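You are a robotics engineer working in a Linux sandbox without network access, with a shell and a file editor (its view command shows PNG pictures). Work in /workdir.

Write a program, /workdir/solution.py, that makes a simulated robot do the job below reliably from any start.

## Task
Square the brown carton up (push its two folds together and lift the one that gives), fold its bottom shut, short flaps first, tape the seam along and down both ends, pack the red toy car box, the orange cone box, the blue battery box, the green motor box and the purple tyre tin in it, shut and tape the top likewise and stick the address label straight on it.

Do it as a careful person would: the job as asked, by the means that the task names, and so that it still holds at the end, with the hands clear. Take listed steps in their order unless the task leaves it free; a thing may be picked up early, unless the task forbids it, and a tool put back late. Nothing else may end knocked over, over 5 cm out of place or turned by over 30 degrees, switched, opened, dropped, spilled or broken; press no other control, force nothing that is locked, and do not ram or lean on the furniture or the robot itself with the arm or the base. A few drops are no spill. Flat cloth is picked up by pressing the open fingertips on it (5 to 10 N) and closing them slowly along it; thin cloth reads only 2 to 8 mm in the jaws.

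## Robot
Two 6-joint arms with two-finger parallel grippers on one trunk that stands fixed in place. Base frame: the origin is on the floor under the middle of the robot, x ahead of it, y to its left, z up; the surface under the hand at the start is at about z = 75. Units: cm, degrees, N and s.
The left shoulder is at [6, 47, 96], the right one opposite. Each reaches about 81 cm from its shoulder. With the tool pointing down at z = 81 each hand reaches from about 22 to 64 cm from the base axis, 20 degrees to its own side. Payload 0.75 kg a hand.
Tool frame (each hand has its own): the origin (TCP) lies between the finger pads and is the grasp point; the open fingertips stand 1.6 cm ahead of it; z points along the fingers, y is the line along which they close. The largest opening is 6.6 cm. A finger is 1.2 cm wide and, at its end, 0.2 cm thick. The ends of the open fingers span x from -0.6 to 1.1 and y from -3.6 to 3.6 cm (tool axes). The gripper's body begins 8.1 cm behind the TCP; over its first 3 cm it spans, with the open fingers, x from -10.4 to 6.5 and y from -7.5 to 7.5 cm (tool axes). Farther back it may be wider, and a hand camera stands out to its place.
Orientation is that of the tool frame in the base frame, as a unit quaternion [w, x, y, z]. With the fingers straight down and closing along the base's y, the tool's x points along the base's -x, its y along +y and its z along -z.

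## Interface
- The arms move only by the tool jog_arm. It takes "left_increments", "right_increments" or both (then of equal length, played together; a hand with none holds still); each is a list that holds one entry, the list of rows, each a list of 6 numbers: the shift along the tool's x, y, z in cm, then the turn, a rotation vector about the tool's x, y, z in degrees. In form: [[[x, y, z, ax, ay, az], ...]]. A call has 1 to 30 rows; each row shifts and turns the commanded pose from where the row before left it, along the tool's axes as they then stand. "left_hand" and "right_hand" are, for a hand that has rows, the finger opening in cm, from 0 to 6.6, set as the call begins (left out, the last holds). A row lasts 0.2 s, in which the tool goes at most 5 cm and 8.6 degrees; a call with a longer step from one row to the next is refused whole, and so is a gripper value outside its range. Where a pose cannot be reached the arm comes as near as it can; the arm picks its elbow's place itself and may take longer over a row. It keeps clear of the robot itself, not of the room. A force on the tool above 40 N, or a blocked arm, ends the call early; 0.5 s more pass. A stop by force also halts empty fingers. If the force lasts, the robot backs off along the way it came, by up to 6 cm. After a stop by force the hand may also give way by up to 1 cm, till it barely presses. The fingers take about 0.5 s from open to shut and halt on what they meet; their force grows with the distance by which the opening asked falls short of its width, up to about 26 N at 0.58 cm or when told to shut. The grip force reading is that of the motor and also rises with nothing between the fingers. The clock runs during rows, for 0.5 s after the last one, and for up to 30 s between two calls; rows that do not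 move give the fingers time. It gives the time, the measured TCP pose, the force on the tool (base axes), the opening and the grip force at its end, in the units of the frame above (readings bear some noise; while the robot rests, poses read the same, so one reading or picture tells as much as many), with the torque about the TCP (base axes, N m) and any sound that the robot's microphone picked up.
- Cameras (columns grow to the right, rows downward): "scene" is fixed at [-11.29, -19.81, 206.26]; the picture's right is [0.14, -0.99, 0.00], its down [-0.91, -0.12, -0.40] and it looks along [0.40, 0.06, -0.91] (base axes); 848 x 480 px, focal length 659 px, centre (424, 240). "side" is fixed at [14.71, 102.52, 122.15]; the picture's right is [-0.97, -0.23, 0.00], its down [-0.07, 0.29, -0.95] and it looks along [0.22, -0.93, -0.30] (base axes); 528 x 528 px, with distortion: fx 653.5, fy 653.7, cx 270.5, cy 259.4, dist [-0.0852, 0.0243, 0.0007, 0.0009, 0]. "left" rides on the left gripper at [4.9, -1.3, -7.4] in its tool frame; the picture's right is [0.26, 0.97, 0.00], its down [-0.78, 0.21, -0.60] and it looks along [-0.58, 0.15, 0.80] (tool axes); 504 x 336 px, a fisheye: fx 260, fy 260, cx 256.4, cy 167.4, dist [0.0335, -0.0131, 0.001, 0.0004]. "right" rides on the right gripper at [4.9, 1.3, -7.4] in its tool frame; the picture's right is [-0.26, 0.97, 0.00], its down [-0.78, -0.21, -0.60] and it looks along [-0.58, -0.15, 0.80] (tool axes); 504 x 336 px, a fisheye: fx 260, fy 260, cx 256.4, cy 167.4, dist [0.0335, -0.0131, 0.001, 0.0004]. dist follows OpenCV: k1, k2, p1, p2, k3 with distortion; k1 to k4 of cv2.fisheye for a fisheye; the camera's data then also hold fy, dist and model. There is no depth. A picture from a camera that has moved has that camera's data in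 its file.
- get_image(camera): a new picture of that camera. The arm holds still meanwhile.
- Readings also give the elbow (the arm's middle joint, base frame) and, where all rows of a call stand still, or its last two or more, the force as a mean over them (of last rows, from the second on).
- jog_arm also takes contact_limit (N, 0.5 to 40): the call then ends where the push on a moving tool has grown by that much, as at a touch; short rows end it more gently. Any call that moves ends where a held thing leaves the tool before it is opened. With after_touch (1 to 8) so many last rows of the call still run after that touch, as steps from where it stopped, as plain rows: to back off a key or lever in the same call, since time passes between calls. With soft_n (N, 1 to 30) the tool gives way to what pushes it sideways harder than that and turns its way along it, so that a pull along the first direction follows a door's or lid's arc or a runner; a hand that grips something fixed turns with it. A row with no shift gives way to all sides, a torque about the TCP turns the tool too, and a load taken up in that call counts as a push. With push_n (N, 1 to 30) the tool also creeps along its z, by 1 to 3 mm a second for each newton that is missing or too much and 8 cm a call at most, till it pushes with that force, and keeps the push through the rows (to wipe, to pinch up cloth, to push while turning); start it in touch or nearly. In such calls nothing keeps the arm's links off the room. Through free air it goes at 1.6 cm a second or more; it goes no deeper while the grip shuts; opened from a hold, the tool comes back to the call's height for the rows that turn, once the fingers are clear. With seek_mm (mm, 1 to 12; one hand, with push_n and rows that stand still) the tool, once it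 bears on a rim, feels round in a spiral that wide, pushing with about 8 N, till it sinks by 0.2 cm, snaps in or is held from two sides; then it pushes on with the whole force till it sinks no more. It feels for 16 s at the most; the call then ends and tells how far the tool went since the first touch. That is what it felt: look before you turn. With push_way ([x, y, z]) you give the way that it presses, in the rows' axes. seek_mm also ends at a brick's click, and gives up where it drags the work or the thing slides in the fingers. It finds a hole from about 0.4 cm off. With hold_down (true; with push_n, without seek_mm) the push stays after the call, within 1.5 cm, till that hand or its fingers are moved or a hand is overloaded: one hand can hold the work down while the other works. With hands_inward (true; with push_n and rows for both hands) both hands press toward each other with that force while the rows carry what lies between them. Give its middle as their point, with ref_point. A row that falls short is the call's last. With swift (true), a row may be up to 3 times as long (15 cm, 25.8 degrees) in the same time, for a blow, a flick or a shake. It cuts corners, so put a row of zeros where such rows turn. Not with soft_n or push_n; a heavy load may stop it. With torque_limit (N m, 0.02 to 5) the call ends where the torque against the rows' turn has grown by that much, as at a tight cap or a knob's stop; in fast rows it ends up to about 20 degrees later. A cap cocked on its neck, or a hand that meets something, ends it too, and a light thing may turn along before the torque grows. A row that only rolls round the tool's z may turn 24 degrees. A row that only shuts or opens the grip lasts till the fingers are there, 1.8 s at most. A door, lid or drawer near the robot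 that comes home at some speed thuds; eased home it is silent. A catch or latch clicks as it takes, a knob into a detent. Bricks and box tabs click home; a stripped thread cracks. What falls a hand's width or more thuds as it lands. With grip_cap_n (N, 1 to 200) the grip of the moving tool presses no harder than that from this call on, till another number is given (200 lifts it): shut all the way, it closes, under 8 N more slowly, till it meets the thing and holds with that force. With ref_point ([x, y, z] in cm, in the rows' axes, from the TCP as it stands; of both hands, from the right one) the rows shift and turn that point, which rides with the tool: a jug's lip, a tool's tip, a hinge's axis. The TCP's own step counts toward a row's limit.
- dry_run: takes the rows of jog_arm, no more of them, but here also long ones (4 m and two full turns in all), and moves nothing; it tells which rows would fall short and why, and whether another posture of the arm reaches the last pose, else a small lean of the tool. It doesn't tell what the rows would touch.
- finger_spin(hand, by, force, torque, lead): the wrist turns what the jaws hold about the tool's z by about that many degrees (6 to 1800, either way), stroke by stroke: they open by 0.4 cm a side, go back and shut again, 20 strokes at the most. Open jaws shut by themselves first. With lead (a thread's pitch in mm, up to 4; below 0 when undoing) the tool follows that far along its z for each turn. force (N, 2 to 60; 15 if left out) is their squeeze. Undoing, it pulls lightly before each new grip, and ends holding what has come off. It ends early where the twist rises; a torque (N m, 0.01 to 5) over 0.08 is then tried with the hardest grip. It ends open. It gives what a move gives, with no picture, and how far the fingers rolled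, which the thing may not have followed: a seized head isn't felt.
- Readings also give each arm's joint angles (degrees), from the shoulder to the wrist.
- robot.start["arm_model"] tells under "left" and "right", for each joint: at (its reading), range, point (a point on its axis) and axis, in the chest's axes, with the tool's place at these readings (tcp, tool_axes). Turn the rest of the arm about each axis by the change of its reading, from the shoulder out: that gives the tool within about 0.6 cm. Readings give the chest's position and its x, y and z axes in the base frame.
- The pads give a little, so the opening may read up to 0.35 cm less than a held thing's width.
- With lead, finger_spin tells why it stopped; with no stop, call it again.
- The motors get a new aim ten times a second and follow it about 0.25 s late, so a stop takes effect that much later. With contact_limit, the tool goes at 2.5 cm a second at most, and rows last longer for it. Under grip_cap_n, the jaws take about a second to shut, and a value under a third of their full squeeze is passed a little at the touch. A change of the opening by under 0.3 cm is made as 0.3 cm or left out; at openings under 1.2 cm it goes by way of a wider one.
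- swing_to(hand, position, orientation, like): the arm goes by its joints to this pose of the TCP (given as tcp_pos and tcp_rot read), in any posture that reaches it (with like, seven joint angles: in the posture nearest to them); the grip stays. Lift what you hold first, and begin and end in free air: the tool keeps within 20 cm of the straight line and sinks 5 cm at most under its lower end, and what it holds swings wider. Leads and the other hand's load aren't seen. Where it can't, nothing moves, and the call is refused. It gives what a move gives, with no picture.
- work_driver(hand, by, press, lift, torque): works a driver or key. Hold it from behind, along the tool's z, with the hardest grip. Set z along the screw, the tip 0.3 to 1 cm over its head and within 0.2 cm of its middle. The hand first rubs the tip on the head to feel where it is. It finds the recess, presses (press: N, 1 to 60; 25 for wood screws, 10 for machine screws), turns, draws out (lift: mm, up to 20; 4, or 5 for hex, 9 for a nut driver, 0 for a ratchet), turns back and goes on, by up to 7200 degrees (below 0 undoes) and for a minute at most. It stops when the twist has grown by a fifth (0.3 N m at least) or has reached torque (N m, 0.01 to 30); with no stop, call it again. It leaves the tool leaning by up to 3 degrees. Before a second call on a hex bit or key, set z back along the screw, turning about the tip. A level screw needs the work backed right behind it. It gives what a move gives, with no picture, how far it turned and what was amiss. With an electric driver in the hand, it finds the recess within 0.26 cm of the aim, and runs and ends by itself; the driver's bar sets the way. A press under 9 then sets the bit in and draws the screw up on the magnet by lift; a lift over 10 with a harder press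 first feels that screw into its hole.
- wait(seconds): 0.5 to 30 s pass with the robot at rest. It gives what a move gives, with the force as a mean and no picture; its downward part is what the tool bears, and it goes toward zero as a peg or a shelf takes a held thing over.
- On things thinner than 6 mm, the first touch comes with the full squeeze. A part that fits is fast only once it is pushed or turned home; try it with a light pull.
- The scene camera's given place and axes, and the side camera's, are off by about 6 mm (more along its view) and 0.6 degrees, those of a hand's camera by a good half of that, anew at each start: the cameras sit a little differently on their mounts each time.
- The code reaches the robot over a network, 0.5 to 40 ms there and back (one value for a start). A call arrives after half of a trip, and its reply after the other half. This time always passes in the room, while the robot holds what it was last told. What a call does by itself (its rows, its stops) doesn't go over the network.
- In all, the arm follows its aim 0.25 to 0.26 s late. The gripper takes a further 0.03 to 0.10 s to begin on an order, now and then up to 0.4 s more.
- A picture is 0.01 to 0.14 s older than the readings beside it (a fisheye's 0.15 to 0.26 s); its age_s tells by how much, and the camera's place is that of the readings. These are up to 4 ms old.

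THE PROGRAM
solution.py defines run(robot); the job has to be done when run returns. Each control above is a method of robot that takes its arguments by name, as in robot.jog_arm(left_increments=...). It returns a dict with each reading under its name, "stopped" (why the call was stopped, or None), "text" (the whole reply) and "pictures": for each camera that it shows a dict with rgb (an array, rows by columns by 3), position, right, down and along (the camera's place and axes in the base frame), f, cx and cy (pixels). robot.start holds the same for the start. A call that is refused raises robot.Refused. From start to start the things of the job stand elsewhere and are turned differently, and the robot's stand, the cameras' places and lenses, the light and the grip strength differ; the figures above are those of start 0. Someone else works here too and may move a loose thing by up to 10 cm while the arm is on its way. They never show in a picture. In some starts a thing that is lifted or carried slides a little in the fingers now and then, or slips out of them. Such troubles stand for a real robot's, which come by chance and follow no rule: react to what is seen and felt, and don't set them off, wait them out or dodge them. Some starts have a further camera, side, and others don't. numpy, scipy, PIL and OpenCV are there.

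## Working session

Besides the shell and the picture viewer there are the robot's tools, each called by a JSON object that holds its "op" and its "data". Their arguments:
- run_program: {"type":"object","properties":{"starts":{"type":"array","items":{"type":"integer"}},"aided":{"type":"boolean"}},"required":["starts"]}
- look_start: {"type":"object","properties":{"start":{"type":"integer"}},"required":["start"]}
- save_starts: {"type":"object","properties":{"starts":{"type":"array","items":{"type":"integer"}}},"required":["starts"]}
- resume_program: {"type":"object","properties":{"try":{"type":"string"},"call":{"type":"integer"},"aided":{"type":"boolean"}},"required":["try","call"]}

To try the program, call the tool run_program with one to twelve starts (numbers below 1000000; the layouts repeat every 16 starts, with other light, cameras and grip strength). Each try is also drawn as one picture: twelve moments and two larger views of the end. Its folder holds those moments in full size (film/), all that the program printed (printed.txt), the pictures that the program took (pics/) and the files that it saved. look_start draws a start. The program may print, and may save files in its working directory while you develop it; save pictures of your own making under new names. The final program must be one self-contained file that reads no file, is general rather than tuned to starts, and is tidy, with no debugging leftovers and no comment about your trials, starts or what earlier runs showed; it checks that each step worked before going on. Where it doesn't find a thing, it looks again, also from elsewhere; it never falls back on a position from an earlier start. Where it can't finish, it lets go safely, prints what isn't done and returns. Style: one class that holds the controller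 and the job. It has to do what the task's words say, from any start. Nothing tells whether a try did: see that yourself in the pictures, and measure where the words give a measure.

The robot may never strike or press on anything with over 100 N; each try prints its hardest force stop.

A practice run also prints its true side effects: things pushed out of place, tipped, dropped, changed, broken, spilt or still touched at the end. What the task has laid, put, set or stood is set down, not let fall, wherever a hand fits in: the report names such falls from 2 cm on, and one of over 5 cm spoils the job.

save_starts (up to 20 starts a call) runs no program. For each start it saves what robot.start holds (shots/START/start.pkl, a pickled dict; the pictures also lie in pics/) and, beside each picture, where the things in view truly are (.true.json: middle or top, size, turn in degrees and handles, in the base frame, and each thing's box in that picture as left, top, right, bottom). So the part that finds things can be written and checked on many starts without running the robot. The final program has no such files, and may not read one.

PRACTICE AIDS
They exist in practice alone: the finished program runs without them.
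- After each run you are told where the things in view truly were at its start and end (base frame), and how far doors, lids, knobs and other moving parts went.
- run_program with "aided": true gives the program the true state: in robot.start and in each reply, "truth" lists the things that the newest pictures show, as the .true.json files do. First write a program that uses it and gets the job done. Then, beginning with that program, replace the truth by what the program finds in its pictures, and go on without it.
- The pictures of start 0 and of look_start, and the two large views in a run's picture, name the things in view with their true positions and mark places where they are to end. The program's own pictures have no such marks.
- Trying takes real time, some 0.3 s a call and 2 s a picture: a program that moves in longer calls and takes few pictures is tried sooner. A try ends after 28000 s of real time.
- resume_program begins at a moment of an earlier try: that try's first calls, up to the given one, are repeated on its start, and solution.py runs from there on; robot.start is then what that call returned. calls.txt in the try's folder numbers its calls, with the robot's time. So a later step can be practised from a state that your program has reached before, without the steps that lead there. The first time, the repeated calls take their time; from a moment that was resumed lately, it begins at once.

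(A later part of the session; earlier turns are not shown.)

{"op": "run_program", "data": {"starts": [0,1,2,3,4,5,6,7], "aided": true}}

```text
start 0: the program ran to its end; ended at 644 s after 372 calls; force stops 1, the hardest at 41 N; side effects: none; picture: runs/089_start0/film.png
truly, at the start (base frame, cm): brown carton middle [42.5, -19.2, 75.2], turned -86.0 degrees; red toy car box middle [32.7, 14.3, 77.2], turned -90.0 degrees; brown carton inside top [38.1, -19.5, 82.8], turned -86.0 degrees; orange cone box middle [40.1, 14.7, 77.0], turned -90.0 degrees; blue battery box middle [47.0, 11.5, 77.2], turned -90.0 degrees; green motor box middle [41.1, 3.5, 76.9], turned -90.0 degrees; purple tyre tin middle [33.1, 3.1, 77.2], turned -90.0 degrees; address label middle [62.0, 3.2, 82.5], turned -94.0 degrees; brown carton left bottom flap middle [33.8, -16.3, 75.8], turned to 0.0 degrees (shut 90.0, open 0.0); brown carton left wall middle [42.2, -15.7, 75.8], turned to 2.0 degrees (shut 90.0, open 0.0); brown carton front bottom flap middle [33.6, -19.9, 75.2], turned to 0.0 degrees (shut 90.0, open 0.0); brown carton left top flap middle [50.7, -15.0, 75.8], turned to 0.0 degrees (shut 90.0, open 0.0); brown carton front top flap middle [51.4, -18.5, 75.2], turned to 0.0 degrees (shut 90.0, open 0.0); brown carton back wall middle [43.7, -34.1, 76.1], turned to 178.0 degrees (shut 90.0, open 0.0); brown carton back bottom flap middle [34.8, -34.8, 76.1], turned to 0.0 degrees (shut 90.0, open 0.0); grey order tray middle [39.5, 9.5, 75.6], turned -90.0 degrees
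truly, at the end (base frame, cm): brown carton middle [39.8, 0.0, 86.4], turned -91.0 degrees; red toy car box middle [32.2, 17.3, 77.2], turned -88.0 degrees; brown carton inside top [44.2, -7.7, 86.0], turned -91.0 degrees; orange cone box middle [39.6, 17.8, 77.0], turned -89.0 degrees; blue battery box middle [46.5, 14.7, 77.2], turned -89.0 degrees; green motor box middle [40.8, 6.6, 76.9], turned -89.0 degrees; purple tyre tin middle [32.9, 6.0, 77.2], turned -88.0 degrees; address label middle [62.0, 3.2, 82.5], turned -94.0 degrees; brown carton back bottom flap middle [44.8, -11.6, 86.5], turned to 89.8 degrees (shut 90.0, open 0.0); brown carton back wall middle [39.7, -15.4, 86.3], turned to 92.6 degrees (shut 90.0, open 0.0); brown carton front bottom flap middle [44.8, -3.9, 86.2], turned to 90.1 degrees (shut 90.0, open 0.0); brown carton left bottom flap middle [44.4, -7.2, 79.0], turned to 89.8 degrees (shut 90.0, open 0.0); brown carton right wall middle [39.7, -8.2, 97.5], turned to 87.4 degrees (shut 90.0, open 0.0); brown carton back top flap middle [30.8, -15.6, 86.3], turned to -4.8 degrees (shut 90.0, open 0.0); brown carton left wall middle [39.7, -7.2, 75.2], turned to 87.4 degrees (shut 90.0, open 0.0); brown carton right top flap middle [31.2, -8.1, 97.5], turned to -0.4 degrees (shut 90.0, open 0.0)
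truly, parts that move: brown carton left bottom flap turns from 90 (shut) to 0 (open) degrees: 0 at the start, 0 to 110.5 on the way, 89.8 at the end; brown carton left wall turns from 90 (shut) to 0 (open) degrees: 2 at the start, 2 to 90 on the way, 87.4 at the end; brown carton front bottom flap turns from 90 (shut) to 0 (open) degrees: 0 at the start, -4.3 to 90.3 on the way, 90.1 at the end; brown carton left top flap turns from 90 (shut) to 0 (open) degrees: 0 at the start, 0 to 1.1 on the way, 1.1 at the end; brown carton front top flap turns from 90 (shut) to 0 (open) degrees: 0 at the start, -7.4 to 7.6 on the way, 7.3 at the end; brown carton back wall turns from 90 (shut) to 0 (open) degrees: 178 at the start, 90 to 178 on the way, 92.6 at the end; brown carton back bottom flap turns from 90 (shut) to 0 (open) degrees: 0 at the start, -2.6 to 90.3 on the way, 89.8 at the end; reverse button slides from 0 (shut) to 2 (open) mm: -0 at the start, -0 to -0 on the way, -0 at the end
While folding its bottom shut: an arm was stopped on its way
While turning it over: the right hand cannot reach [30. -3. 91.]
While turning it over: the right hand cannot reach [50. -8. 91.]
While turning it over: the flap is not between the fingers
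While turning it over: the right hand cannot reach [ 52. -13.  91.]
While turning it over: the flap is not between the fingers
FAIL turning it over 372

start 1: the program ran to its end; ended at 518 s after 303 calls; force stops 0; side effects: none; picture: runs/089_start1/film.png
truly, at the start (base frame, cm): brown carton middle [43.8, -6.8, 75.2], turned -79.0 degrees; red toy car box middle [37.7, 29.3, 77.2], turned -90.0 degrees; brown carton inside top [39.5, -7.7, 82.8], turned -79.0 degrees; orange cone box middle [45.1, 29.7, 77.0], turned -90.0 degrees; blue battery box middle [52.0, 26.5, 77.2], turned -90.0 degrees; green motor box middle [46.1, 18.5, 76.9], turned -90.0 degrees; purple tyre tin middle [38.1, 18.1, 77.2], turned -90.0 degrees; address label middle [65.2, 17.9, 82.5], turned -93.0 degrees; brown carton left bottom flap middle [34.8, -5.0, 75.8], turned to 0.0 degrees (shut 90.0, open 0.0); brown carton front bottom flap middle [35.1, -8.5, 75.2], turned to 0.0 degrees (shut 90.0, open 0.0); brown carton left wall middle [43.2, -3.4, 75.8], turned to 2.0 degrees (shut 90.0, open 0.0); brown carton back bottom flap middle [38.1, -23.2, 76.1], turned to 0.0 degrees (shut 90.0, open 0.0); brown carton back wall middle [46.8, -21.5, 76.1], turned to 178.0 degrees (shut 90.0, open 0.0); brown carton left top flap middle [51.5, -1.7, 75.8], turned to 0.0 degrees (shut 90.0, open 0.0); brown carton right bottom flap middle [39.1, -26.6, 75.4], turned to -0.0 degrees (shut 90.0, open 0.0); brown carton front top flap middle [52.6, -5.1, 75.2], turned to 0.0 degrees (shut 90.0, open 0.0)
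truly, at the end (base frame, cm): brown carton middle [40.4, -4.4, 86.4], turned -89.0 degrees; red toy car box middle [37.7, 29.3, 77.2], turned -90.0 degrees; brown carton inside top [45.0, -12.0, 86.0], turned -89.0 degrees; orange cone box middle [45.1, 29.7, 77.0], turned -90.0 degrees; blue battery box middle [52.0, 26.5, 77.2], turned -90.0 degrees; green motor box middle [46.1, 18.5, 76.9], turned -90.0 degrees; purple tyre tin middle [38.1, 18.1, 77.2], turned -90.0 degrees; address label middle [65.2, 17.9, 82.5], turned -93.0 degrees; brown carton back top flap middle [31.8, -20.0, 86.3], turned to 0.1 degrees (shut 90.0, open 0.0); brown carton front top flap middle [31.5, -4.7, 86.4], turned to 1.2 degrees (shut 90.0, open 0.0); grey order tray middle [44.5, 24.5, 75.6], turned -90.0 degrees; brown carton back wall middle [40.7, -19.8, 86.3], turned to 92.6 degrees (shut 90.0, open 0.0); brown carton right top flap middle [32.1, -12.7, 97.5], turned to -0.0 degrees (shut 90.0, open 0.0); brown carton back bottom flap middle [45.7, -15.9, 86.5], turned to 89.9 degrees (shut 90.0, open 0.0); brown carton right wall middle [40.6, -12.6, 97.5], turned to 87.4 degrees (shut 90.0, open 0.0); brown carton front bottom flap middle [45.5, -8.1, 86.2], turned to 90.1 degrees (shut 90.0, open 0.0)
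truly, parts that move: brown carton left bottom flap turns from 90 (shut) to 0 (open) degrees: 0 at the start, 0 to 115 on the way, 89.8 at the end; brown carton front bottom flap turns from 90 (shut) to 0 (open) degrees: 0 at the start, -3.4 to 90.1 on the way, 90.1 at the end; brown carton left wall turns from 90 (shut) to 0 (open) degrees: 2 at the start, 2 to 91.8 on the way, 87.4 at the end; brown carton back bottom flap turns from 90 (shut) to 0 (open) degrees: 0 at the start, -1.5 to 90.3 on the way, 89.9 at the end; brown carton back wall turns from 90 (shut) to 0 (open) degrees: 178 at the start, 88.2 to 178 on the way, 92.6 at the end; brown carton left top flap turns from 90 (shut) to 0 (open) degrees: 0 at the start, 0 to 0.1 on the way, 0.1 at the end; brown carton right bottom flap turns from 90 (shut) to 0 (open) degrees: -0 at the start, -0 to 109.5 on the way, 89.8 at the end; brown carton front top flap turns from 90 (shut) to 0 (open) degrees: 0 at the start, -0.2 to 1.8 on the way, 1.2 at the end
While turning it over: the right hand cannot reach [29.  0. 91.]
While turning it over: the right hand cannot reach [49. -4. 91.]
While turning it over: the right hand cannot reach [49. -4. 91.]
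While turning it over: the right hand cannot reach [49. -4. 91.]
While turning it over: the right hand cannot reach [49. -4. 91.]
FAIL turning it over 303

start 2: the program ran to its end; ended at 682 s after 397 calls; force stops 1, the hardest at 45 N; side effects: parcel back is still touched; parcel back top is still touched; picture: runs/089_start2/film.png
truly, at the start (base frame, cm): brown carton middle [37.9, -3.6, 75.2], turned -80.0 degrees; red toy car box middle [27.7, 29.3, 77.2], turned -90.0 degrees; brown carton inside top [33.5, -4.4, 82.8], turned -80.0 degrees; orange cone box middle [35.1, 29.7, 77.0], turned -90.0 degrees; blue battery box middle [42.0, 26.5, 77.2], turned -90.0 degrees; green motor box middle [36.1, 18.5, 76.9], turned -90.0 degrees; purple tyre tin middle [28.1, 18.1, 77.2], turned -90.0 degrees; address label middle [53.8, 16.8, 82.5], turned -90.0 degrees; grey order tray middle [34.5, 24.5, 75.6], turned -90.0 degrees; brown carton left bottom flap middle [29.0, -1.6, 75.8], turned to 0.0 degrees (shut 90.0, open 0.0); brown carton front bottom flap middle [29.2, -5.1, 75.2], turned to 0.0 degrees (shut 90.0, open 0.0); brown carton left wall middle [37.3, -0.2, 75.8], turned to 2.0 degrees (shut 90.0, open 0.0); label feeder middle [56.4, 16.8, 78.7], turned -90.0 degrees; brown carton left top flap middle [45.7, 1.3, 75.8], turned to 0.0 degrees (shut 90.0, open 0.0); brown carton front top flap middle [46.7, -2.1, 75.2], turned to 0.0 degrees (shut 90.0, open 0.0); brown carton back bottom flap middle [31.7, -19.9, 76.1], turned to 0.0 degrees (shut 90.0, open 0.0)
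truly, at the end (base frame, cm): brown carton middle [12.6, -8.1, 98.8], turned 63.0 degrees; red toy car box middle [27.8, 29.1, 77.2], turned -90.0 degrees; brown carton inside top [8.7, -6.1, 91.2], turned 63.0 degrees; orange cone box middle [35.2, 29.6, 77.0], turned -90.0 degrees; blue battery box middle [42.2, 26.5, 77.2], turned -90.0 degrees; green motor box middle [36.3, 18.4, 76.9], turned -90.0 degrees; purple tyre tin middle [28.3, 18.0, 77.2], turned -90.0 degrees; address label middle [53.8, 16.9, 82.5], turned -90.0 degrees; brown carton right bottom flap middle [11.8, 1.0, 91.0], turned to 88.7 degrees (shut 90.0, open 0.0); brown carton front bottom flap middle [5.9, -4.7, 95.9], turned to 49.8 degrees (shut 90.0, open 0.0); brown carton back bottom flap middle [6.2, -4.1, 86.4], turned to 50.0 degrees (shut 90.0, open 0.0); brown carton right wall middle [17.8, 2.2, 91.1], turned to 87.4 degrees (shut 90.0, open 0.0); brown carton left bottom flap middle [5.2, -12.2, 91.3], turned to 88.7 degrees (shut 90.0, open 0.0); brown carton back wall middle [12.9, -7.5, 83.5], turned to 92.6 degrees (shut 90.0, open 0.0); brown carton right top flap middle [25.4, -1.6, 91.2], turned to 1.1 degrees (shut 90.0, open 0.0); brown carton left wall middle [7.8, -17.8, 91.1], turned to 87.4 degrees (shut 90.0, open 0.0)
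truly, parts that move: brown carton left bottom flap turns from 90 (shut) to 0 (open) degrees: 0 at the start, 0 to 110.1 on the way, 88.7 at the end; brown carton front bottom flap turns from 90 (shut) to 0 (open) degrees: 0 at the start, -3 to 90.3 on the way, 49.8 at the end; brown carton left wall turns from 90 (shut) to 0 (open) degrees: 2 at the start, 2 to 92.2 on the way, 87.4 at the end; brown carton left top flap turns from 90 (shut) to 0 (open) degrees: 0 at the start, -2.2 to 0.5 on the way, -1.3 at the end; brown carton front top flap turns from 90 (shut) to 0 (open) degrees: 0 at the start, -0.4 to 1.8 on the way, -0.4 at the end; brown carton back bottom flap turns from 90 (shut) to 0 (open) degrees: 0 at the start, -2.2 to 90.3 on the way, 50 at the end; brown carton right bottom flap turns from 90 (shut) to 0 (open) degrees: -0 at the start, -0 to 107 on the way, 88.7 at the end; brown carton back wall turns from 90 (shut) to 0 (open) degrees: 178 at the start, 87.8 to 178 on the way, 92.6 at the end
While taping its bottom: the right hand cannot reach [ 47.  -8. 115.]
While taping its bottom: an arm was stopped on its way
While taping its bottom: the carton has been moved
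While taping its bottom: an arm was stopped on its way
While taping its bottom: an arm was stopped on its way
FAIL taping its bottom 397

start 3: the program ran to its end; ended at 537 s after 320 calls; force stops 0; side effects: parcel back is still touched; picture: runs/089_start3/film.png
truly, at the start (base frame, cm): brown carton middle [38.3, -6.0, 75.2], turned -101.0 degrees; red toy car box middle [32.7, 24.3, 77.2], turned -90.0 degrees; brown carton inside top [33.9, -5.2, 82.8], turned -101.0 degrees; orange cone box middle [40.1, 24.7, 77.0], turned -90.0 degrees; blue battery box middle [47.0, 21.5, 77.2], turned -90.0 degrees; green motor box middle [41.1, 13.5, 76.9], turned -90.0 degrees; purple tyre tin middle [33.1, 13.1, 77.2], turned -90.0 degrees; address label middle [59.4, 12.7, 82.5], turned -83.0 degrees; grey order tray middle [39.5, 19.5, 75.6], turned -90.0 degrees; brown carton front bottom flap middle [29.6, -4.3, 75.2], turned to 0.0 degrees (shut 90.0, open 0.0); brown carton left wall middle [39.0, -2.6, 75.8], turned to 2.0 degrees (shut 90.0, open 0.0); brown carton left bottom flap middle [30.6, -0.9, 75.8], turned to 0.0 degrees (shut 90.0, open 0.0); brown carton back wall middle [35.4, -20.7, 76.1], turned to 178.0 degrees (shut 90.0, open 0.0); brown carton back bottom flap middle [26.7, -19.0, 76.1], turned to 0.0 degrees (shut 90.0, open 0.0); brown carton right wall middle [34.7, -24.2, 75.4], turned to 2.0 degrees (shut 90.0, open 0.0); brown carton front top flap middle [47.0, -7.7, 75.2], turned to 0.0 degrees (shut 90.0, open 0.0)
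truly, at the end (base frame, cm): brown carton middle [37.7, 1.4, 86.4], turned -80.0 degrees; red toy car box middle [32.7, 24.3, 77.2], turned -90.0 degrees; brown carton inside top [43.4, -5.4, 86.0], turned -80.0 degrees; orange cone box middle [40.1, 24.7, 77.0], turned -90.0 degrees; blue battery box middle [47.0, 21.5, 77.2], turned -90.0 degrees; green motor box middle [41.1, 13.5, 76.9], turned -90.0 degrees; purple tyre tin middle [35.9, 11.8, 77.2], turned -89.0 degrees; address label middle [59.4, 12.7, 82.5], turned -83.0 degrees; brown carton back wall middle [40.3, -13.8, 86.3], turned to 92.6 degrees (shut 90.0, open 0.0); brown carton back bottom flap middle [44.6, -9.2, 86.5], turned to 89.8 degrees (shut 90.0, open 0.0); brown carton right bottom flap middle [43.7, -5.9, 93.7], turned to 89.9 degrees (shut 90.0, open 0.0); brown carton back top flap middle [31.5, -15.2, 86.3], turned to 0.4 degrees (shut 90.0, open 0.0); brown carton right wall middle [39.1, -6.7, 97.5], turned to 87.4 degrees (shut 90.0, open 0.0); brown carton front bottom flap middle [43.3, -1.5, 86.2], turned to 90.2 degrees (shut 90.0, open 0.0); brown carton left bottom flap middle [43.5, -4.9, 79.0], turned to 89.9 degrees (shut 90.0, open 0.0); brown carton left wall middle [38.9, -5.7, 75.2], turned to 87.4 degrees (shut 90.0, open 0.0)
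truly, parts that move: brown carton front bottom flap turns from 90 (shut) to 0 (open) degrees: 0 at the start, -2.9 to 90.3 on the way, 90.2 at the end; brown carton left wall turns from 90 (shut) to 0 (open) degrees: 2 at the start, 2 to 90.7 on the way, 87.4 at the end; brown carton left bottom flap turns from 90 (shut) to 0 (open) degrees: 0 at the start, 0 to 112.5 on the way, 89.9 at the end; brown carton back wall turns from 90 (shut) to 0 (open) degrees: 178 at the start, 89.3 to 178 on the way, 92.6 at the end; brown carton back bottom flap turns from 90 (shut) to 0 (open) degrees: 0 at the start, -3 to 90.3 on the way, 89.8 at the end; brown carton right wall turns from 90 (shut) to 0 (open) degrees: 2 at the start, 2 to 90.7 on the way, 87.4 at the end; brown carton front top flap turns from 90 (shut) to 0 (open) degrees: 0 at the start, 0 to 1.8 on the way, 1.1 at the end; brown carton right bottom flap turns from 90 (shut) to 0 (open) degrees: -0 at the start, -0 to 109.4 on the way, 89.9 at the end
While turning it over: the right hand cannot reach [29.  0. 91.]
While turning it over: the right hand cannot reach [46.  0. 91.]
While turning it over: the right hand cannot reach [49. -5. 91.]
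While turning it over: the flap is not between the fingers
While turning it over: the flap is not between the fingers
FAIL turning it over 320

start 4: the program ran to its end; ended at 1368 s after 882 calls; force stops 1, the hardest at 40 N; side effects: none; picture: runs/089_start4/film.png
truly, at the start (base frame, cm): brown carton middle [38.5, -1.5, 75.2], turned -79.0 degrees; red toy car box middle [41.1, 32.6, 77.2], turned -179.0 degrees; brown carton inside top [34.1, -2.3, 82.8], turned -79.0 degrees; orange cone box middle [41.6, 25.2, 77.0], turned -179.0 degrees; blue battery box middle [38.5, 18.2, 77.2], turned -179.0 degrees; green motor box middle [30.4, 24.0, 76.9], turned -179.0 degrees; purple tyre tin middle [29.9, 32.0, 77.2], turned -179.0 degrees; address label middle [62.0, 12.8, 82.5], turned -97.0 degrees; brown carton left wall middle [37.8, 2.0, 75.8], turned to 2.0 degrees (shut 90.0, open 0.0); brown carton left bottom flap middle [29.5, 0.4, 75.8], turned to 0.0 degrees (shut 90.0, open 0.0); grey order tray middle [36.4, 25.7, 75.6], turned -179.0 degrees; brown carton front bottom flap middle [29.8, -3.2, 75.2], turned to 0.0 degrees (shut 90.0, open 0.0); brown carton left top flap middle [46.1, 3.6, 75.8], turned to 0.0 degrees (shut 90.0, open 0.0); brown carton back wall middle [41.3, -16.2, 76.1], turned to 178.0 degrees (shut 90.0, open 0.0); brown carton front top flap middle [47.2, 0.2, 75.2], turned to 0.0 degrees (shut 90.0, open 0.0); brown carton back bottom flap middle [32.6, -17.9, 76.1], turned to 0.0 degrees (shut 90.0, open 0.0)
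truly, at the end (base frame, cm): brown carton middle [42.6, -4.3, 80.2], turned -13.0 degrees; red toy car box middle [46.1, -9.7, 77.7], turned 77.0 degrees; brown carton inside top [40.9, -11.8, 75.8], turned -13.0 degrees; orange cone box middle [39.3, -8.0, 77.2], turned 79.0 degrees; blue battery box middle [41.1, -8.1, 80.1], turned 79.0 degrees; green motor box middle [42.9, -16.0, 77.1], turned 77.0 degrees; purple tyre tin middle [37.9, -15.4, 77.4], turned -72.0 degrees; address label middle [41.4, -9.3, 85.5], turned -103.0 degrees; brown carton left top flap middle [33.8, -10.2, 84.9], turned to 90.0 degrees (shut 90.0, open 0.0); brown carton left wall middle [30.1, -9.4, 80.2], turned to 89.0 degrees (shut 90.0, open 0.0); brown carton back top flap middle [40.3, -15.6, 85.3], turned to 89.9 degrees (shut 90.0, open 0.0); brown carton back wall middle [39.4, -19.4, 80.2], turned to 91.0 degrees (shut 90.0, open 0.0); grey order tray middle [36.4, 25.7, 75.6], turned -179.0 degrees; brown carton left bottom flap middle [33.8, -10.2, 75.5], turned to 89.7 degrees (shut 90.0, open 0.0); brown carton front top flap middle [41.7, -8.1, 85.3], turned to 90.3 degrees (shut 90.0, open 0.0)
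truly, parts that move: brown carton left wall turns from 90 (shut) to 0 (open) degrees: 2 at the start, 2 to 90 on the way, 89 at the end; brown carton left bottom flap turns from 90 (shut) to 0 (open) degrees: 0 at the start, 0 to 110.8 on the way, 89.7 at the end; brown carton front bottom flap turns from 90 (shut) to 0 (open) degrees: 0 at the start, -2.8 to 90.1 on the way, 90 at the end; brown carton left top flap turns from 90 (shut) to 0 (open) degrees: 0 at the start, -1.3 to 108.7 on the way, 90 at the end; brown carton back wall turns from 90 (shut) to 0 (open) degrees: 178 at the start, 90 to 178 on the way, 91 at the end; brown carton front top flap turns from 90 (shut) to 0 (open) degrees: 0 at the start, -7.7 to 90.4 on the way, 90.3 at the end; brown carton back bottom flap turns from 90 (shut) to 0 (open) degrees: 0 at the start, -2.7 to 90.3 on the way, 90 at the end; brown carton right bottom flap turns from 90 (shut) to 0 (open) degrees: -0 at the start, -0 to 108.5 on the way, 89.7 at the end
While squaring the carton up: an arm was stopped on its way
While packing the red box: an arm was stopped on its way
While packing the orange box: the orange box is not between the fingers
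ALL DONE

start 5: the program ran to its end; ended at 1316 s after 862 calls; force stops 3, the hardest at 42 N; side effects: none; picture: runs/089_start5/film.png
truly, at the start (base frame, cm): brown carton middle [46.0, -13.6, 75.2], turned -85.0 degrees; red toy car box middle [37.7, 19.3, 77.2], turned -90.0 degrees; brown carton inside top [41.5, -14.0, 82.8], turned -85.0 degrees; orange cone box middle [45.1, 19.7, 77.0], turned -90.0 degrees; blue battery box middle [52.0, 16.5, 77.2], turned -90.0 degrees; green motor box middle [46.1, 8.5, 76.9], turned -90.0 degrees; purple tyre tin middle [38.1, 8.1, 77.2], turned -90.0 degrees; address label middle [62.8, 7.4, 82.5], turned -91.0 degrees; grey order tray middle [44.5, 14.5, 75.6], turned -90.0 degrees; brown carton left bottom flap middle [37.2, -10.9, 75.8], turned to 0.0 degrees (shut 90.0, open 0.0); brown carton front bottom flap middle [37.1, -14.4, 75.2], turned to 0.0 degrees (shut 90.0, open 0.0); brown carton left wall middle [45.7, -10.1, 75.8], turned to 2.0 degrees (shut 90.0, open 0.0); brown carton back bottom flap middle [38.5, -29.3, 76.1], turned to 0.0 degrees (shut 90.0, open 0.0); label feeder middle [65.4, 7.3, 78.7], turned -91.0 degrees; brown carton right bottom flap middle [39.2, -32.8, 75.4], turned to -0.0 degrees (shut 90.0, open 0.0); brown carton back wall middle [47.3, -28.5, 76.1], turned to 178.0 degrees (shut 90.0, open 0.0)
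truly, at the end (base frame, cm): brown carton middle [42.0, -4.2, 80.2], turned -13.0 degrees; red toy car box middle [46.8, -9.9, 77.5], turned 77.0 degrees; brown carton inside top [40.2, -11.6, 75.8], turned -13.0 degrees; orange cone box middle [38.6, -7.5, 77.2], turned -101.0 degrees; blue battery box middle [43.2, -8.0, 77.3], turned -101.0 degrees; green motor box middle [42.4, -15.9, 77.1], turned 76.0 degrees; purple tyre tin middle [37.4, -14.9, 77.4], turned 108.0 degrees; address label middle [40.8, -9.6, 85.5], turned -103.0 degrees; brown carton left top flap middle [33.4, -9.9, 84.9], turned to 90.0 degrees (shut 90.0, open 0.0); brown carton left wall middle [29.7, -9.2, 80.2], turned to 87.4 degrees (shut 90.0, open 0.0); brown carton back top flap middle [40.0, -15.6, 85.3], turned to 89.9 degrees (shut 90.0, open 0.0); brown carton back wall middle [39.2, -19.3, 80.2], turned to 92.6 degrees (shut 90.0, open 0.0); brown carton left bottom flap middle [33.4, -9.9, 75.5], turned to 89.7 degrees (shut 90.0, open 0.0); brown carton front top flap middle [41.1, -7.9, 85.3], turned to 90.3 degrees (shut 90.0, open 0.0); brown carton back bottom flap middle [40.0, -15.6, 75.2], turned to 90.0 degrees (shut 90.0, open 0.0)
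truly, parts that move: brown carton left bottom flap turns from 90 (shut) to 0 (open) degrees: 0 at the start, 0 to 113.9 on the way, 89.7 at the end; brown carton front bottom flap turns from 90 (shut) to 0 (open) degrees: 0 at the start, -2.7 to 90.3 on the way, 90 at the end; brown carton left wall turns from 90 (shut) to 0 (open) degrees: 2 at the start, 2 to 92.9 on the way, 87.4 at the end; brown carton back bottom flap turns from 90 (shut) to 0 (open) degrees: 0 at the start, -3.4 to 90.3 on the way, 90 at the end; brown carton right bottom flap turns from 90 (shut) to 0 (open) degrees: -0 at the start, -0 to 109.1 on the way, 89.7 at the end; brown carton back wall turns from 90 (shut) to 0 (open) degrees: 178 at the start, 87.1 to 178 on the way, 92.6 at the end; brown carton left top flap turns from 90 (shut) to 0 (open) degrees: 0 at the start, 0 to 109.6 on the way, 90 at the end; brown carton front top flap turns from 90 (shut) to 0 (open) degrees: 0 at the start, -36.8 to 90.3 on the way, 90.3 at the end
While squaring the carton up: an arm was stopped on its way
While packing the orange box: an arm was stopped on its way
While packing the orange box: an arm was stopped on its way
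ALL DONE

start 6: the program ran to its end; ended at 1283 s after 832 calls; force stops 1, the hardest at 40 N; side effects: none; picture: runs/089_start6/film.png
truly, at the start (base frame, cm): brown carton middle [43.0, -10.9, 75.2], turned -114.0 degrees; red toy car box middle [32.7, 24.3, 77.2], turned -90.0 degrees; brown carton inside top [39.0, -9.1, 82.8], turned -114.0 degrees; orange cone box middle [40.1, 24.7, 77.0], turned -90.0 degrees; blue battery box middle [47.0, 21.5, 77.2], turned -90.0 degrees; green motor box middle [41.1, 13.5, 76.9], turned -90.0 degrees; purple tyre tin middle [33.1, 13.1, 77.2], turned -90.0 degrees; address label middle [58.3, 13.8, 82.5], turned -91.0 degrees; brown carton left bottom flap middle [36.7, -4.3, 75.8], turned to 0.0 degrees (shut 90.0, open 0.0); brown carton front bottom flap middle [34.9, -7.3, 75.2], turned to 0.0 degrees (shut 90.0, open 0.0); brown carton left wall middle [44.4, -7.6, 75.8], turned to 2.0 degrees (shut 90.0, open 0.0); brown carton back bottom flap middle [28.9, -21.1, 76.1], turned to 0.0 degrees (shut 90.0, open 0.0); brown carton back wall middle [37.1, -24.6, 76.1], turned to 178.0 degrees (shut 90.0, open 0.0); brown carton right bottom flap middle [27.9, -24.4, 75.4], turned to -0.0 degrees (shut 90.0, open 0.0); brown carton left top flap middle [52.2, -11.0, 75.8], turned to 0.0 degrees (shut 90.0, open 0.0); brown carton front top flap middle [51.2, -14.4, 75.2], turned to 0.0 degrees (shut 90.0, open 0.0)
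truly, at the end (base frame, cm): brown carton middle [42.7, -9.9, 80.2], turned -24.0 degrees; red toy car box middle [45.5, -16.2, 77.5], turned 65.0 degrees; brown carton inside top [39.6, -17.0, 75.8], turned -24.0 degrees; orange cone box middle [39.4, -12.7, 77.1], turned -113.0 degrees; blue battery box middle [44.3, -15.2, 81.1], turned -114.0 degrees; green motor box middle [40.5, -21.4, 77.1], turned 67.0 degrees; purple tyre tin middle [35.7, -19.8, 77.4], turned 34.0 degrees; address label middle [40.7, -14.4, 86.6], turned -114.0 degrees; brown carton left top flap middle [33.0, -14.0, 85.0], turned to 89.1 degrees (shut 90.0, open 0.0); brown carton back top flap middle [38.2, -20.7, 86.1], turned to 78.0 degrees (shut 90.0, open 0.0); brown carton left wall middle [29.5, -12.5, 80.2], turned to 89.0 degrees (shut 90.0, open 0.0); brown carton back wall middle [36.7, -24.1, 80.2], turned to 91.0 degrees (shut 90.0, open 0.0); brown carton left bottom flap middle [33.0, -14.0, 75.5], turned to 89.7 degrees (shut 90.0, open 0.0); brown carton front top flap middle [41.2, -13.4, 86.1], turned to 78.2 degrees (shut 90.0, open 0.0); brown carton back bottom flap middle [38.2, -20.6, 75.2], turned to 90.0 degrees (shut 90.0, open 0.0); brown carton right top flap middle [46.4, -20.0, 85.0], turned to 89.1 degrees (shut 90.0, open 0.0)
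truly, parts that move: brown carton left bottom flap turns from 90 (shut) to 0 (open) degrees: 0 at the start, 0 to 114.9 on the way, 89.7 at the end; brown carton front bottom flap turns from 90 (shut) to 0 (open) degrees: 0 at the start, -3.3 to 90.3 on the way, 90 at the end; brown carton left wall turns from 90 (shut) to 0 (open) degrees: 2 at the start, 2 to 91.6 on the way, 89 at the end; brown carton back bottom flap turns from 90 (shut) to 0 (open) degrees: 0 at the start, -1.5 to 90.3 on the way, 90 at the end; brown carton back wall turns from 90 (shut) to 0 (open) degrees: 178 at the start, 88.4 to 178 on the way, 91 at the end; brown carton right bottom flap turns from 90 (shut) to 0 (open) degrees: -0 at the start, -0 to 108.9 on the way, 89.7 at the end; brown carton left top flap turns from 90 (shut) to 0 (open) degrees: 0 at the start, 0 to 110.2 on the way, 89.1 at the end; brown carton front top flap turns from 90 (shut) to 0 (open) degrees: 0 at the start, -16 to 90.3 on the way, 78.2 at the end
While packing the orange box: an arm was stopped on its way
While packing the blue box: the carton has been moved
While folding its top shut: an arm was stopped on its way
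ALL DONE

start 7: the program ran to its end; ended at 1351 s after 871 calls; force stops 0; side effects: parcel back top is still touched; parcel front top is still touched; picture: runs/089_start7/film.png
truly, at the start (base frame, cm): brown carton middle [43.2, -3.4, 75.2], turned -74.0 degrees; red toy car box middle [32.9, 17.5, 77.2], turned -9.0 degrees; brown carton inside top [38.9, -4.6, 82.8], turned -74.0 degrees; orange cone box middle [33.7, 24.9, 77.0], turned -9.0 degrees; blue battery box middle [37.9, 31.2, 77.2], turned -9.0 degrees; green motor box middle [44.9, 24.1, 76.9], turned -9.0 degrees; purple tyre tin middle [44.0, 16.2, 77.2], turned -9.0 degrees; address label middle [60.9, 18.4, 82.5], turned -97.0 degrees; grey order tray middle [38.7, 23.5, 75.6], turned -9.0 degrees; remote control middle [61.2, 44.0, 76.3], turned -86.0 degrees; plastic pot plant middle [61.4, 53.4, 82.3], turned -90.0 degrees; brown carton left bottom flap middle [34.1, -2.3, 75.8], turned to 0.0 degrees (shut 90.0, open 0.0); brown carton front bottom flap middle [34.7, -5.8, 75.2], turned to 0.0 degrees (shut 90.0, open 0.0); label feeder middle [63.5, 18.1, 78.7], turned -97.0 degrees; brown carton left wall middle [42.3, 0.0, 75.8], turned to 2.0 degrees (shut 90.0, open 0.0); plush bee middle [71.7, 31.7, 77.8]
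truly, at the end (base frame, cm): brown carton middle [39.0, -3.0, 80.2], turned -14.0 degrees; red toy car box middle [43.6, -8.7, 77.5], turned -104.0 degrees; brown carton inside top [37.1, -10.4, 75.8], turned -14.0 degrees; orange cone box middle [35.3, -6.8, 77.2], turned 76.0 degrees; blue battery box middle [40.0, -7.5, 77.1], turned -104.0 degrees; green motor box middle [38.9, -14.8, 77.1], turned 75.0 degrees; purple tyre tin middle [34.1, -13.8, 77.4], turned 125.0 degrees; address label middle [60.9, 18.4, 82.5], turned -97.0 degrees; brown carton left top flap middle [30.1, -8.6, 84.9], turned to 90.0 degrees (shut 90.0, open 0.0); brown carton back top flap middle [36.4, -14.2, 85.3], turned to 90.3 degrees (shut 90.0, open 0.0); brown carton front top flap middle [38.1, -6.7, 85.5], turned to 87.2 degrees (shut 90.0, open 0.0); brown carton back wall middle [35.4, -17.9, 80.2], turned to 90.9 degrees (shut 90.0, open 0.0); brown carton left wall middle [26.4, -7.7, 80.2], turned to 89.1 degrees (shut 90.0, open 0.0); brown carton right top flap middle [44.4, -12.3, 84.9], turned to 90.0 degrees (shut 90.0, open 0.0); brown carton left bottom flap middle [30.1, -8.6, 75.5], turned to 89.7 degrees (shut 90.0, open 0.0); brown carton back bottom flap middle [36.4, -14.2, 75.2], turned to 90.0 degrees (shut 90.0, open 0.0)
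truly, parts that move: brown carton left bottom flap turns from 90 (shut) to 0 (open) degrees: 0 at the start, 0 to 118.1 on the way, 89.7 at the end; brown carton front bottom flap turns from 90 (shut) to 0 (open) degrees: 0 at the start, -4.3 to 90.3 on the way, 89.9 at the end; brown carton left wall turns from 90 (shut) to 0 (open) degrees: 2 at the start, 2 to 92.1 on the way, 89.1 at the end; brown carton back bottom flap turns from 90 (shut) to 0 (open) degrees: 0 at the start, -2.5 to 90.3 on the way, 90 at the end; brown carton right bottom flap turns from 90 (shut) to 0 (open) degrees: -0 at the start, -0 to 108.3 on the way, 89.7 at the end; brown carton left top flap turns from 90 (shut) to 0 (open) degrees: 0 at the start, 0 to 108.7 on the way, 90 at the end; brown carton front top flap turns from 90 (shut) to 0 (open) degrees: 0 at the start, -20.6 to 88.4 on the way, 87.2 at the end; brown carton back wall turns from 90 (shut) to 0 (open) degrees: 178 at the start, 87.9 to 178 on the way, 90.9 at the end
While taping its bottom: an arm was stopped on its way
While packing the orange box: the carton has been moved
While taping its top: an arm was stopped on its way
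While taping its top: the tape gun is not to be seen
While taping its top: the tape gun is not to be seen
While taping its top: the tape gun is not to be seen
While taping its top: the tape gun is not to be seen
FAIL taping its top 871
```

```bash
cd /workdir; s/l 089_start0 400 170 | grep -v "^ #.* tape " | head -90
```

```text
== 0 finding the things #45 t=92
 #49 found carton [42.7 -26.7 5.2] 0.2 C[42.5, -19.2, 75.2] -86.0 t0 
 #57 found carton [42.2 -24.9 -1.1] 1.8 C[42.8, -17.4, 75.2] -91.0 t0 rw=2
 #68 at folds {'left': -0.09, 'right': -0.06} 0.71 37.39 l[0.2 0.1 0.3] r[0.2 -0.8 0.] C[42.9, -16.7, 75.2] -91.0 t0 lw=2 rw=2 
 #71 pushed -1.81 l[0.9 1. 0.3] r[0.5 -1.3 0.5] C[43.4, -16.6, 75.3] -92.0 t0 lw=38 rw=38 
 #74 arc l[0.3 0.6 -0.6] r[0.7 -0.4 1.3] C[43.0, -16.2, 75.2] -89.0 t0 lw=89 rw=89 
 #77 held l[-0.1 0.1 -0.4] r[0.1 0.2 -0.2] C[43.0, -16.2, 75.2] -89.0 t0 lw=90 rw=90 
 #81 flap l[-0.1 0 -0.1] r[0.2 0.1 -0.2] C[43.2, -16.2, 75.2] -90.0 t0 bb=-2 lb=94 lw=89 rw=89 
== 1 squaring the carton up #84 t=164
 #90 found carton [42.6 -17.1 -1.9] 0.6 C[43.2, -16.1, 75.3] -90.0 t1 lb=46 lw=85 rw=85
 #90 square [42.7 -17. -0.8 86.4] 1892.6 0.9809083 l[0 0.1 0.2] r[0. -0.1 0.] 
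 #93 confirm 0.46 9.79 l[0.1 0.1 0.6] r[-0.1 0.1 -0.] 
 #95 taken 0.25 l[0.1 0.1 0.6] r[0. 0 -0.1] C[43.2, -16.0, 75.2] -90.0 t1 bb=1 fb=-2 lb=46 lw=85 rw=85 
 #98 carried 0.25 l[0.2 0.1 0.9] r[0.1 0. 0.1] C[43.3, -8.7, 87.7] 175.0 t89 fb=-3 lb=46 lw=84 rw=84 
== 2 standing it up #101 t=199
 #107 found carton [41.6 -16.4 -6.8] 0.8 C[43.3, -8.7, 87.6] 175.0 fb=-3
 #107 square [41.4 -16.3 -5.2 82.9] 1700.31 0.97188365 l[-0.2 0 0.] r[-0.1 0.1 -0.3] 
 #109 confirm 1.68 6.48 l[-0.2 -0.2 0.5] r[-0.2 0.1 0.3] 
 #110 pinned l[0.2 0.2 -0.1] r[0.5 0.1 1.2] C[42.1, -9.0, 87.6] 174.0 fb=-4 lb=61 lw=85 rw=85 
 #112 near l[-0.3 -0.2 -0.1] r[0.4 0.1 0.6] C[42.6, -8.5, 87.6] 170.0 bb=-3 fb=-2 lb=86 lw=87 rb=105 rw=87 
 #114 short flaps l[-0.3 -0.1 -0.4] r[-0.1 0 -0.2] C[42.4, -8.6, 87.6] 169.0 bb=-1 fb=-2 lb=83 lw=87 rb=106 rw=87 
 #116 far down l[-0.3 -0.1 -0.4] r[0.1 -0.2 -0.2] C[42.4, -8.8, 87.6] 169.0 bb=-1 fb=-2 lb=110 lw=88 rb=107 rw=88 
 #118 wedge l[-0.4 -0.2 -0.4] r[0.5 -0.3 0.7] C[42.4, -8.8, 87.6] 169.0 bb=-1 bt=2 fb=-2 lb=110 lw=88 rb=108 rw=88 
 #120 wedged l[0. 0. -0.1] r[0.3 -0.3 0.6] C[42.4, -8.8, 87.7] 169.0 bb=-1 bt=2 fb=-2 lb=110 lw=87 rb=94 rw=87 
 #124 left 40 l[-0.1 0.1 1.1] r[0.3 -0.4 0.6] C[42.1, -11.8, 87.6] 168.0 t91 bt=19 fb=11 lb=110 lw=87 rb=62 rw=87 
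 #126 out l[-0.1 -0.1 1.1] r[0.1 -0.1 0.1] C[42.1, -12.0, 87.6] 167.0 t91 fb=11 ft=-3 lb=110 lw=87 rb=63 rw=87 
 #128 left 85 l[0.4 0 6.2] r[0. -0.1 0.1] C[42.2, -14.6, 87.6] 169.0 t91 fb=12 ft=-7 lb=110 lw=87 rb=63 rw=87 
 #137 found carton [39.8 -20.2 -9.6] 4.2 C[42.2, -13.2, 87.6] 170.0 bt=8 lb=86 lw=87
 #137 square [40. -20.2 -7. 86.2] 1748.57 0.96466774 l[0 0.1 0.] r[0.1 0 -0.2] 
 #140 right 40 l[-0.2 0.1 0.1] r[0.3 -0.1 1.1] C[42.9, -9.5, 87.3] 168.0 t89 bb=6 lb=65 lw=90 rb=62 rw=90 
 STOP 142 stopped in row 9 (right hand): the force on the tool passed 
While folding its bottom shut: an arm was stopped on its way
 #153 found carton [41.2 -14.2 -16.5] 6.2 C[43.8, -6.7, 87.6] 167.0 ft=6 lb=65 rb=62 rw=87
 #153 square [41.2 -14.1 -13.8 87.] 1687.58 0.9824319 l[-0.2 -0.3 0.6] r[0. -0.1 -0.3] 
 #156 confirm 1.01 4.5 l[0.2 -0.1 0.2] r[-0.1 0.2 0.7] 
 #157 pinned l[0.1 0.1 0.1] r[0.2 0.2 0.2] C[43.8, -7.1, 87.6] 166.0 bt=-2 lb=95 lw=87 rb=62 rw=87 
 #159 near l[-0.1 -0.1 -0.2] r[0.2 0.2 0.1] C[43.8, -7.1, 87.6] 166.0 lb=96 lw=87 rb=110 rw=87 
 #161 short flaps l[-0.1 -0.1 -0.2] r[0.3 0.1 0.3] C[43.8, -7.1, 87.6] 166.0 lb=80 lw=87 rb=110 rw=87 
 #163 far down l[-0.2 -0.1 -0.3] r[-0.2 -0.2 -0.9] C[43.8, -7.1, 87.6] 166.0 bt=-2 lb=110 lw=88 rb=110 rw=88 
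 #165 wedge l[-0.2 -0.1 -0.3] r[-0.2 -0.1 -0.8] C[43.8, -7.1, 87.6] 166.0 bt=-2 lb=108 lw=87 rb=110 rw=87 
 #167 wedged l[0. -0.1 -0.1] r[-0.3 -0.1 -0.8] C[43.8, -7.1, 87.6] 166.0 bt=-2 lb=108 lw=87 rb=110 rw=87 
 #171 left 40 l[-0.1 0 -0.5] r[-0.3 -0.1 -0.7] C[43.7, -7.1, 87.6] 166.0 bt=-2 fb=40 lb=108 lw=87 rb=110 rw=87 
 #173 out l[-0.3 -0.2 -0.8] r[0. 0.2 -0.7] C[43.6, -6.9, 87.6] 167.0 fb=43 lb=89 lw=87 rb=84 rw=87 
 #175 left 85 l[-0.2 0. -0.9] r[-0.1 0.1 -0.7] C[43.6, -6.9, 87.6] 167.0 bt=-4 fb=88 rw=87 
 #184 found carton [40.6 -14.7 -13.6] 0.9 C[43.6, -7.1, 87.6] 167.0 bt=-3 fb=43 ft=7 rb=87
 #184 square [40.8 -14.8 -12.9 86.7] 1764.16 0.9777453 l[-0.3 0.3 -0.1] r[-0.3 -0.3 0.4] 
 #187 right 40 l[-0.3 0.4 -0.1] r[0. 0.1 -0.3] C[43.7, -6.5, 87.6] 167.0 bb=36 fb=43 lb=88 lw=88 rb=88 rw=88 
 #189 right 85 l[-0.3 0.4 0.] r[0. -0.1 -0.6] C[43.6, -7.3, 87.6] 167.0 bb=86 fb=43 ft=5 lb=89 lw=88 rw=88 
== 3 folding its bottom shut #191 t=365
 #198 found carton [40.8 -14.7 -13.7] 0.1 C[43.7, -7.1, 87.6] 167.0 bb=42 bt=-3 fb=43 ft=6 rb=88
 #198 square [41. -14.8 -13.3 86.9] 1717.78 0.97807664 l[-0.1 -0.1 0.6] r[0.1 -0.1 0.1] 
 #201 confirm 0.11 0.15 l[0.3 -0.1 -0.2] r[0. 0.2 0.3] 
 #202 closed l[0.2 0.2 -0.1] r[-0.1 -0.1 -0.6] C[43.7, -6.9, 87.6] 168.0 bt=-5 fb=88 lw=87 rw=87 
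 #205 held l[0.1 0.2 -0.6] r[0 -0.2 0.1] C[43.7, -6.9, 87.6] 168.0 fb=87 lw=87 rw=87 
 #216 lifted 2.16 l[0.1 0.2 -0.6] r[0. 0.1 -0.1] C[43.7, -6.9, 87.6] 168.0 fb=87 lw=87 rw=87 roller[28.4 -37.4 -10.2] lean [46.7 3.3] swing 43.5 off[-0.6 -0.3 0.2]
 #218 found carton [41.1 -14.9 -11.8] 0.1 C[43.7, -6.9, 87.6] 168.0 fb=87 lw=87 rw=87
 #222 sighted [-0.6 -0.3 43.4] 0.88881654 l[0.1 0.2 -0.6] r[0.1 0.1 -0.] C[43.7, -6.9, 87.6] 168.0 fb=87 lw=87 rw=87 roller[9. 0.2 5.3] lean [14.4 1.5] swing 43.5 off[0.1
 #225 sighted [-0.1 0.3 43.6] 0.8833909 l[0. 0.1 -0.6] r[0.1 -0.1 0.1] C[43.7, -6.9, 87.6] 168.0 fb=87 lw=87 rw=87 roller[9.4 0.7 5.2] lean [14. 0.8] swing 43.9 off[-0.1 
 #231 felt -0.53 l[0. 0.1 -0.6] r[-0.2 -0.2 0.6] C[43.7, -6.8, 87.6] 168.0 fb=87 lw=87 rw=87 roller[9.5 0.4 2.2] lean [14.8 1.] swing 44.2 off[0.4 1. 0.4]
 #234 sighted [0.2 0.2 43.8] 0.88467014 l[-0.1 0.1 -0.6] r[-0.3 -0.2 0.1] C[43.7, -6.8, 87.6] 168.0 fb=87 lw=87 rw=87 roller[9.2 0.2 3.5] lean [14.1 0.1] swing 43.6 off[0
 #238 far wall [-0.19, -0.84, -0.2] 2.2 l[-0.1 0.1 -0.6] r[-0.4 0.2 0.] C[43.7, -6.8, 87.6] 168.0 fb=87 lw=87 rw=87 roller[13.5 0.6 -4.7] lean [6.2 0.5] swing 44.1 off[0.
 #240 far edge [-0.22, -0.45, 0.02] 2.23 l[-0.1 0.1 -0.6] r[-0.5 0.1 0.] C[43.7, -6.8, 87.6] 168.0 fb=87 lw=87 rw=87 roller[13.2 0.4 -0.] lean [12.6 0.6] swing 44.4 off[0
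 #243 top l[-0.1 0.1 -0.6] r[0.2 -0.2 -0.2] C[43.8, -6.5, 87.5] 168.0 lw=87 rw=87 roller[4.7 0.2 1.9] lean [4.8 0.2] swing 44.5 off[0.4 0.9 0.3]
 #245 shifted l[0 0.2 -0.7] r[-0.1 -0.2 -0.2] C[43.8, -6.5, 87.5] 168.0 lw=87 rw=87 roller[4.3 0.1 1.9] lean [4.2 0.1] swing 44.4 off[0.4 0.9 0.3]
 #247 near edge l[0 0.3 -0.9] r[0. -0.1 -0.4] C[44.0, -5.6, 87.3] 168.0 lw=87 rw=87 roller[-9.5 -0.1 1.7] lean [11.4 -0.4] swing 44.4 off[0.3 1.1 0.2]
 #255 sighted [1. 0.7 44.7] 0.8669596 l[0 0.3 -0.9] r[-0.1 -0.3 -0.1] C[44.0, -5.4, 87.2] 168.0 t89 lw=87 rw=87 roller[-13.4 0.9 3.9] lean [58.3 1.9] swing 45.9 off[0.2 0
 #258 sighted [0.1 0.1 44.6] 0.8724737 l[0 0.3 -0.9] r[0.1 0.1 -0.] C[44.0, -5.4, 87.2] 168.0 t89 lw=87 rw=87 roller[-14.2 0.8 3.9] lean [58.3 2.] swing 46.1 off[0.2 0. 0
 #262 near wall [0.12, 0.89, 0.12] 2.2 l[0 0.3 -0.9] r[0.4 -0.1 0.] C[44.0, -5.4, 87.2] 168.0 t89 lw=87 rw=87 roller[-12.1 0.4 -0.6] lean [57. 1.8] swing 46.7 off[0.4 -0.
 #264 near foot [0.05, 0.65, -0.19] 2.23 l[0 0.3 -0.9] r[0.5 -0.3 0.] C[44.0, -5.4, 87.2] 168.0 t89 lw=87 rw=87 roller[-12.3 0.3 -5.5] lean [55.7 1.7] swing 46.7 off[0.5 
 #268 taped l[0.1 0.1 -0.4] r[0.1 0. 0.5] C[43.7, -7.0, 87.6] 168.0 lw=87 rw=87 roller[-7.2 -16.9 9.7] lean [-34.4 23.1] swing 46.3 off[1.2 -1.8 -0.2]
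 #273 laid l[0.2 0.1 0.4] r[-0.2 -0.1 0.2] C[43.7, -7.0, 87.6] 168.0 lw=87 rw=87 roller[25. -38.5 -14.1] lean [86.3 3.5] swing -1.5 off[-20. -2.9 -1.3]
 #282 found carton [40.9 -14.8 -13.1] 0.1 C[43.7, -7.0, 87.6] 168.0 bt=-5 ft=8
 #282 square [41. -14.9 -12.2 87.4] 1418.91 0.97217816 l[-0.1 -0.1 -0.] r[0.1 -0.1 -0.1] 
 #290 TAPE INCOMPLETE l[0.1 0.3 -0.1] r[0.1 -0.1 0.1] C[43.7, -7.0, 87.6] 168.0 bt=-5 rw=87 
== 4 taping its bottom #291 t=533
 #297 found carton [40.9 -14.8 -13.3] 0.1 C[43.7, -7.0, 87.6] 168.0 bt=-5 ft=8
 #297 square [41. -14.9 -12.1 87.1] 1428.07 0.972096 l[0.2 0.1 0.2] r[0. 0 0.] 
 #299 confirm 0.22 1.45 l[-0.2 0 0.] r[-0.1 0.1 0.] 
 #305 clasped -0.09 1.03 l[0.3 0.1 0.1] r[0.1 0.1 -0.] C[43.7, -7.2, 87.6] 168.0 bt=-5 ft=7 rw=87 
 #307 tipping l[0.2 0. -0.1] r[0.1 0. -0.] C[42.9, -7.2, 93.4] 172.0 bt=-5 ft=7 rw=87 
 #309 tipped l[0.1 0. 0.4] r[0.2 -0.1 0.4] C[41.4, -7.1, 86.4] -139.0 bt=-5 ft=7 rw=87 
== 5 tipping it #312 t=561
 #318 found carton [38. -18.6 -88.1] 4.8 C[41.5, -7.6, 86.4] -90.0 t93 bt=-5 ft=7 rw=87
 #318 square [37.8 -19.1 -89.1 86.5] 1301.43 0.94939584 l[0 0.1 -0.] r[0.3 -0.1 0.1] 
While turning it over: the right hand cannot reach [30. -3. 91.]
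 #329 found carton [33.6 -15.9 -179.1] 5.3 C[41.5, -7.6, 86.4] -90.0 t93 bt=-5 ft=7 rw=87
 #329 square [33.5 -15.9 -179.8 86.8] 1481.27 0.9725684 l[0.3 -0.2 0.8] r[0. -0.2 -0.] 
While turning it over: the right hand cannot reach [50. -8. 91.]
 #340 found carton [36.5 -13. -266.5] 4.1 C[41.5, -7.6, 86.4] -90.0 t93 bt=-5 ft=7 rw=87
 #340 square [36.7 -11.7 -264.6 87.3] 1289.69 0.94835883 l[0 -0.4 0.5] r[0.1 0.2 -0.1] 
```

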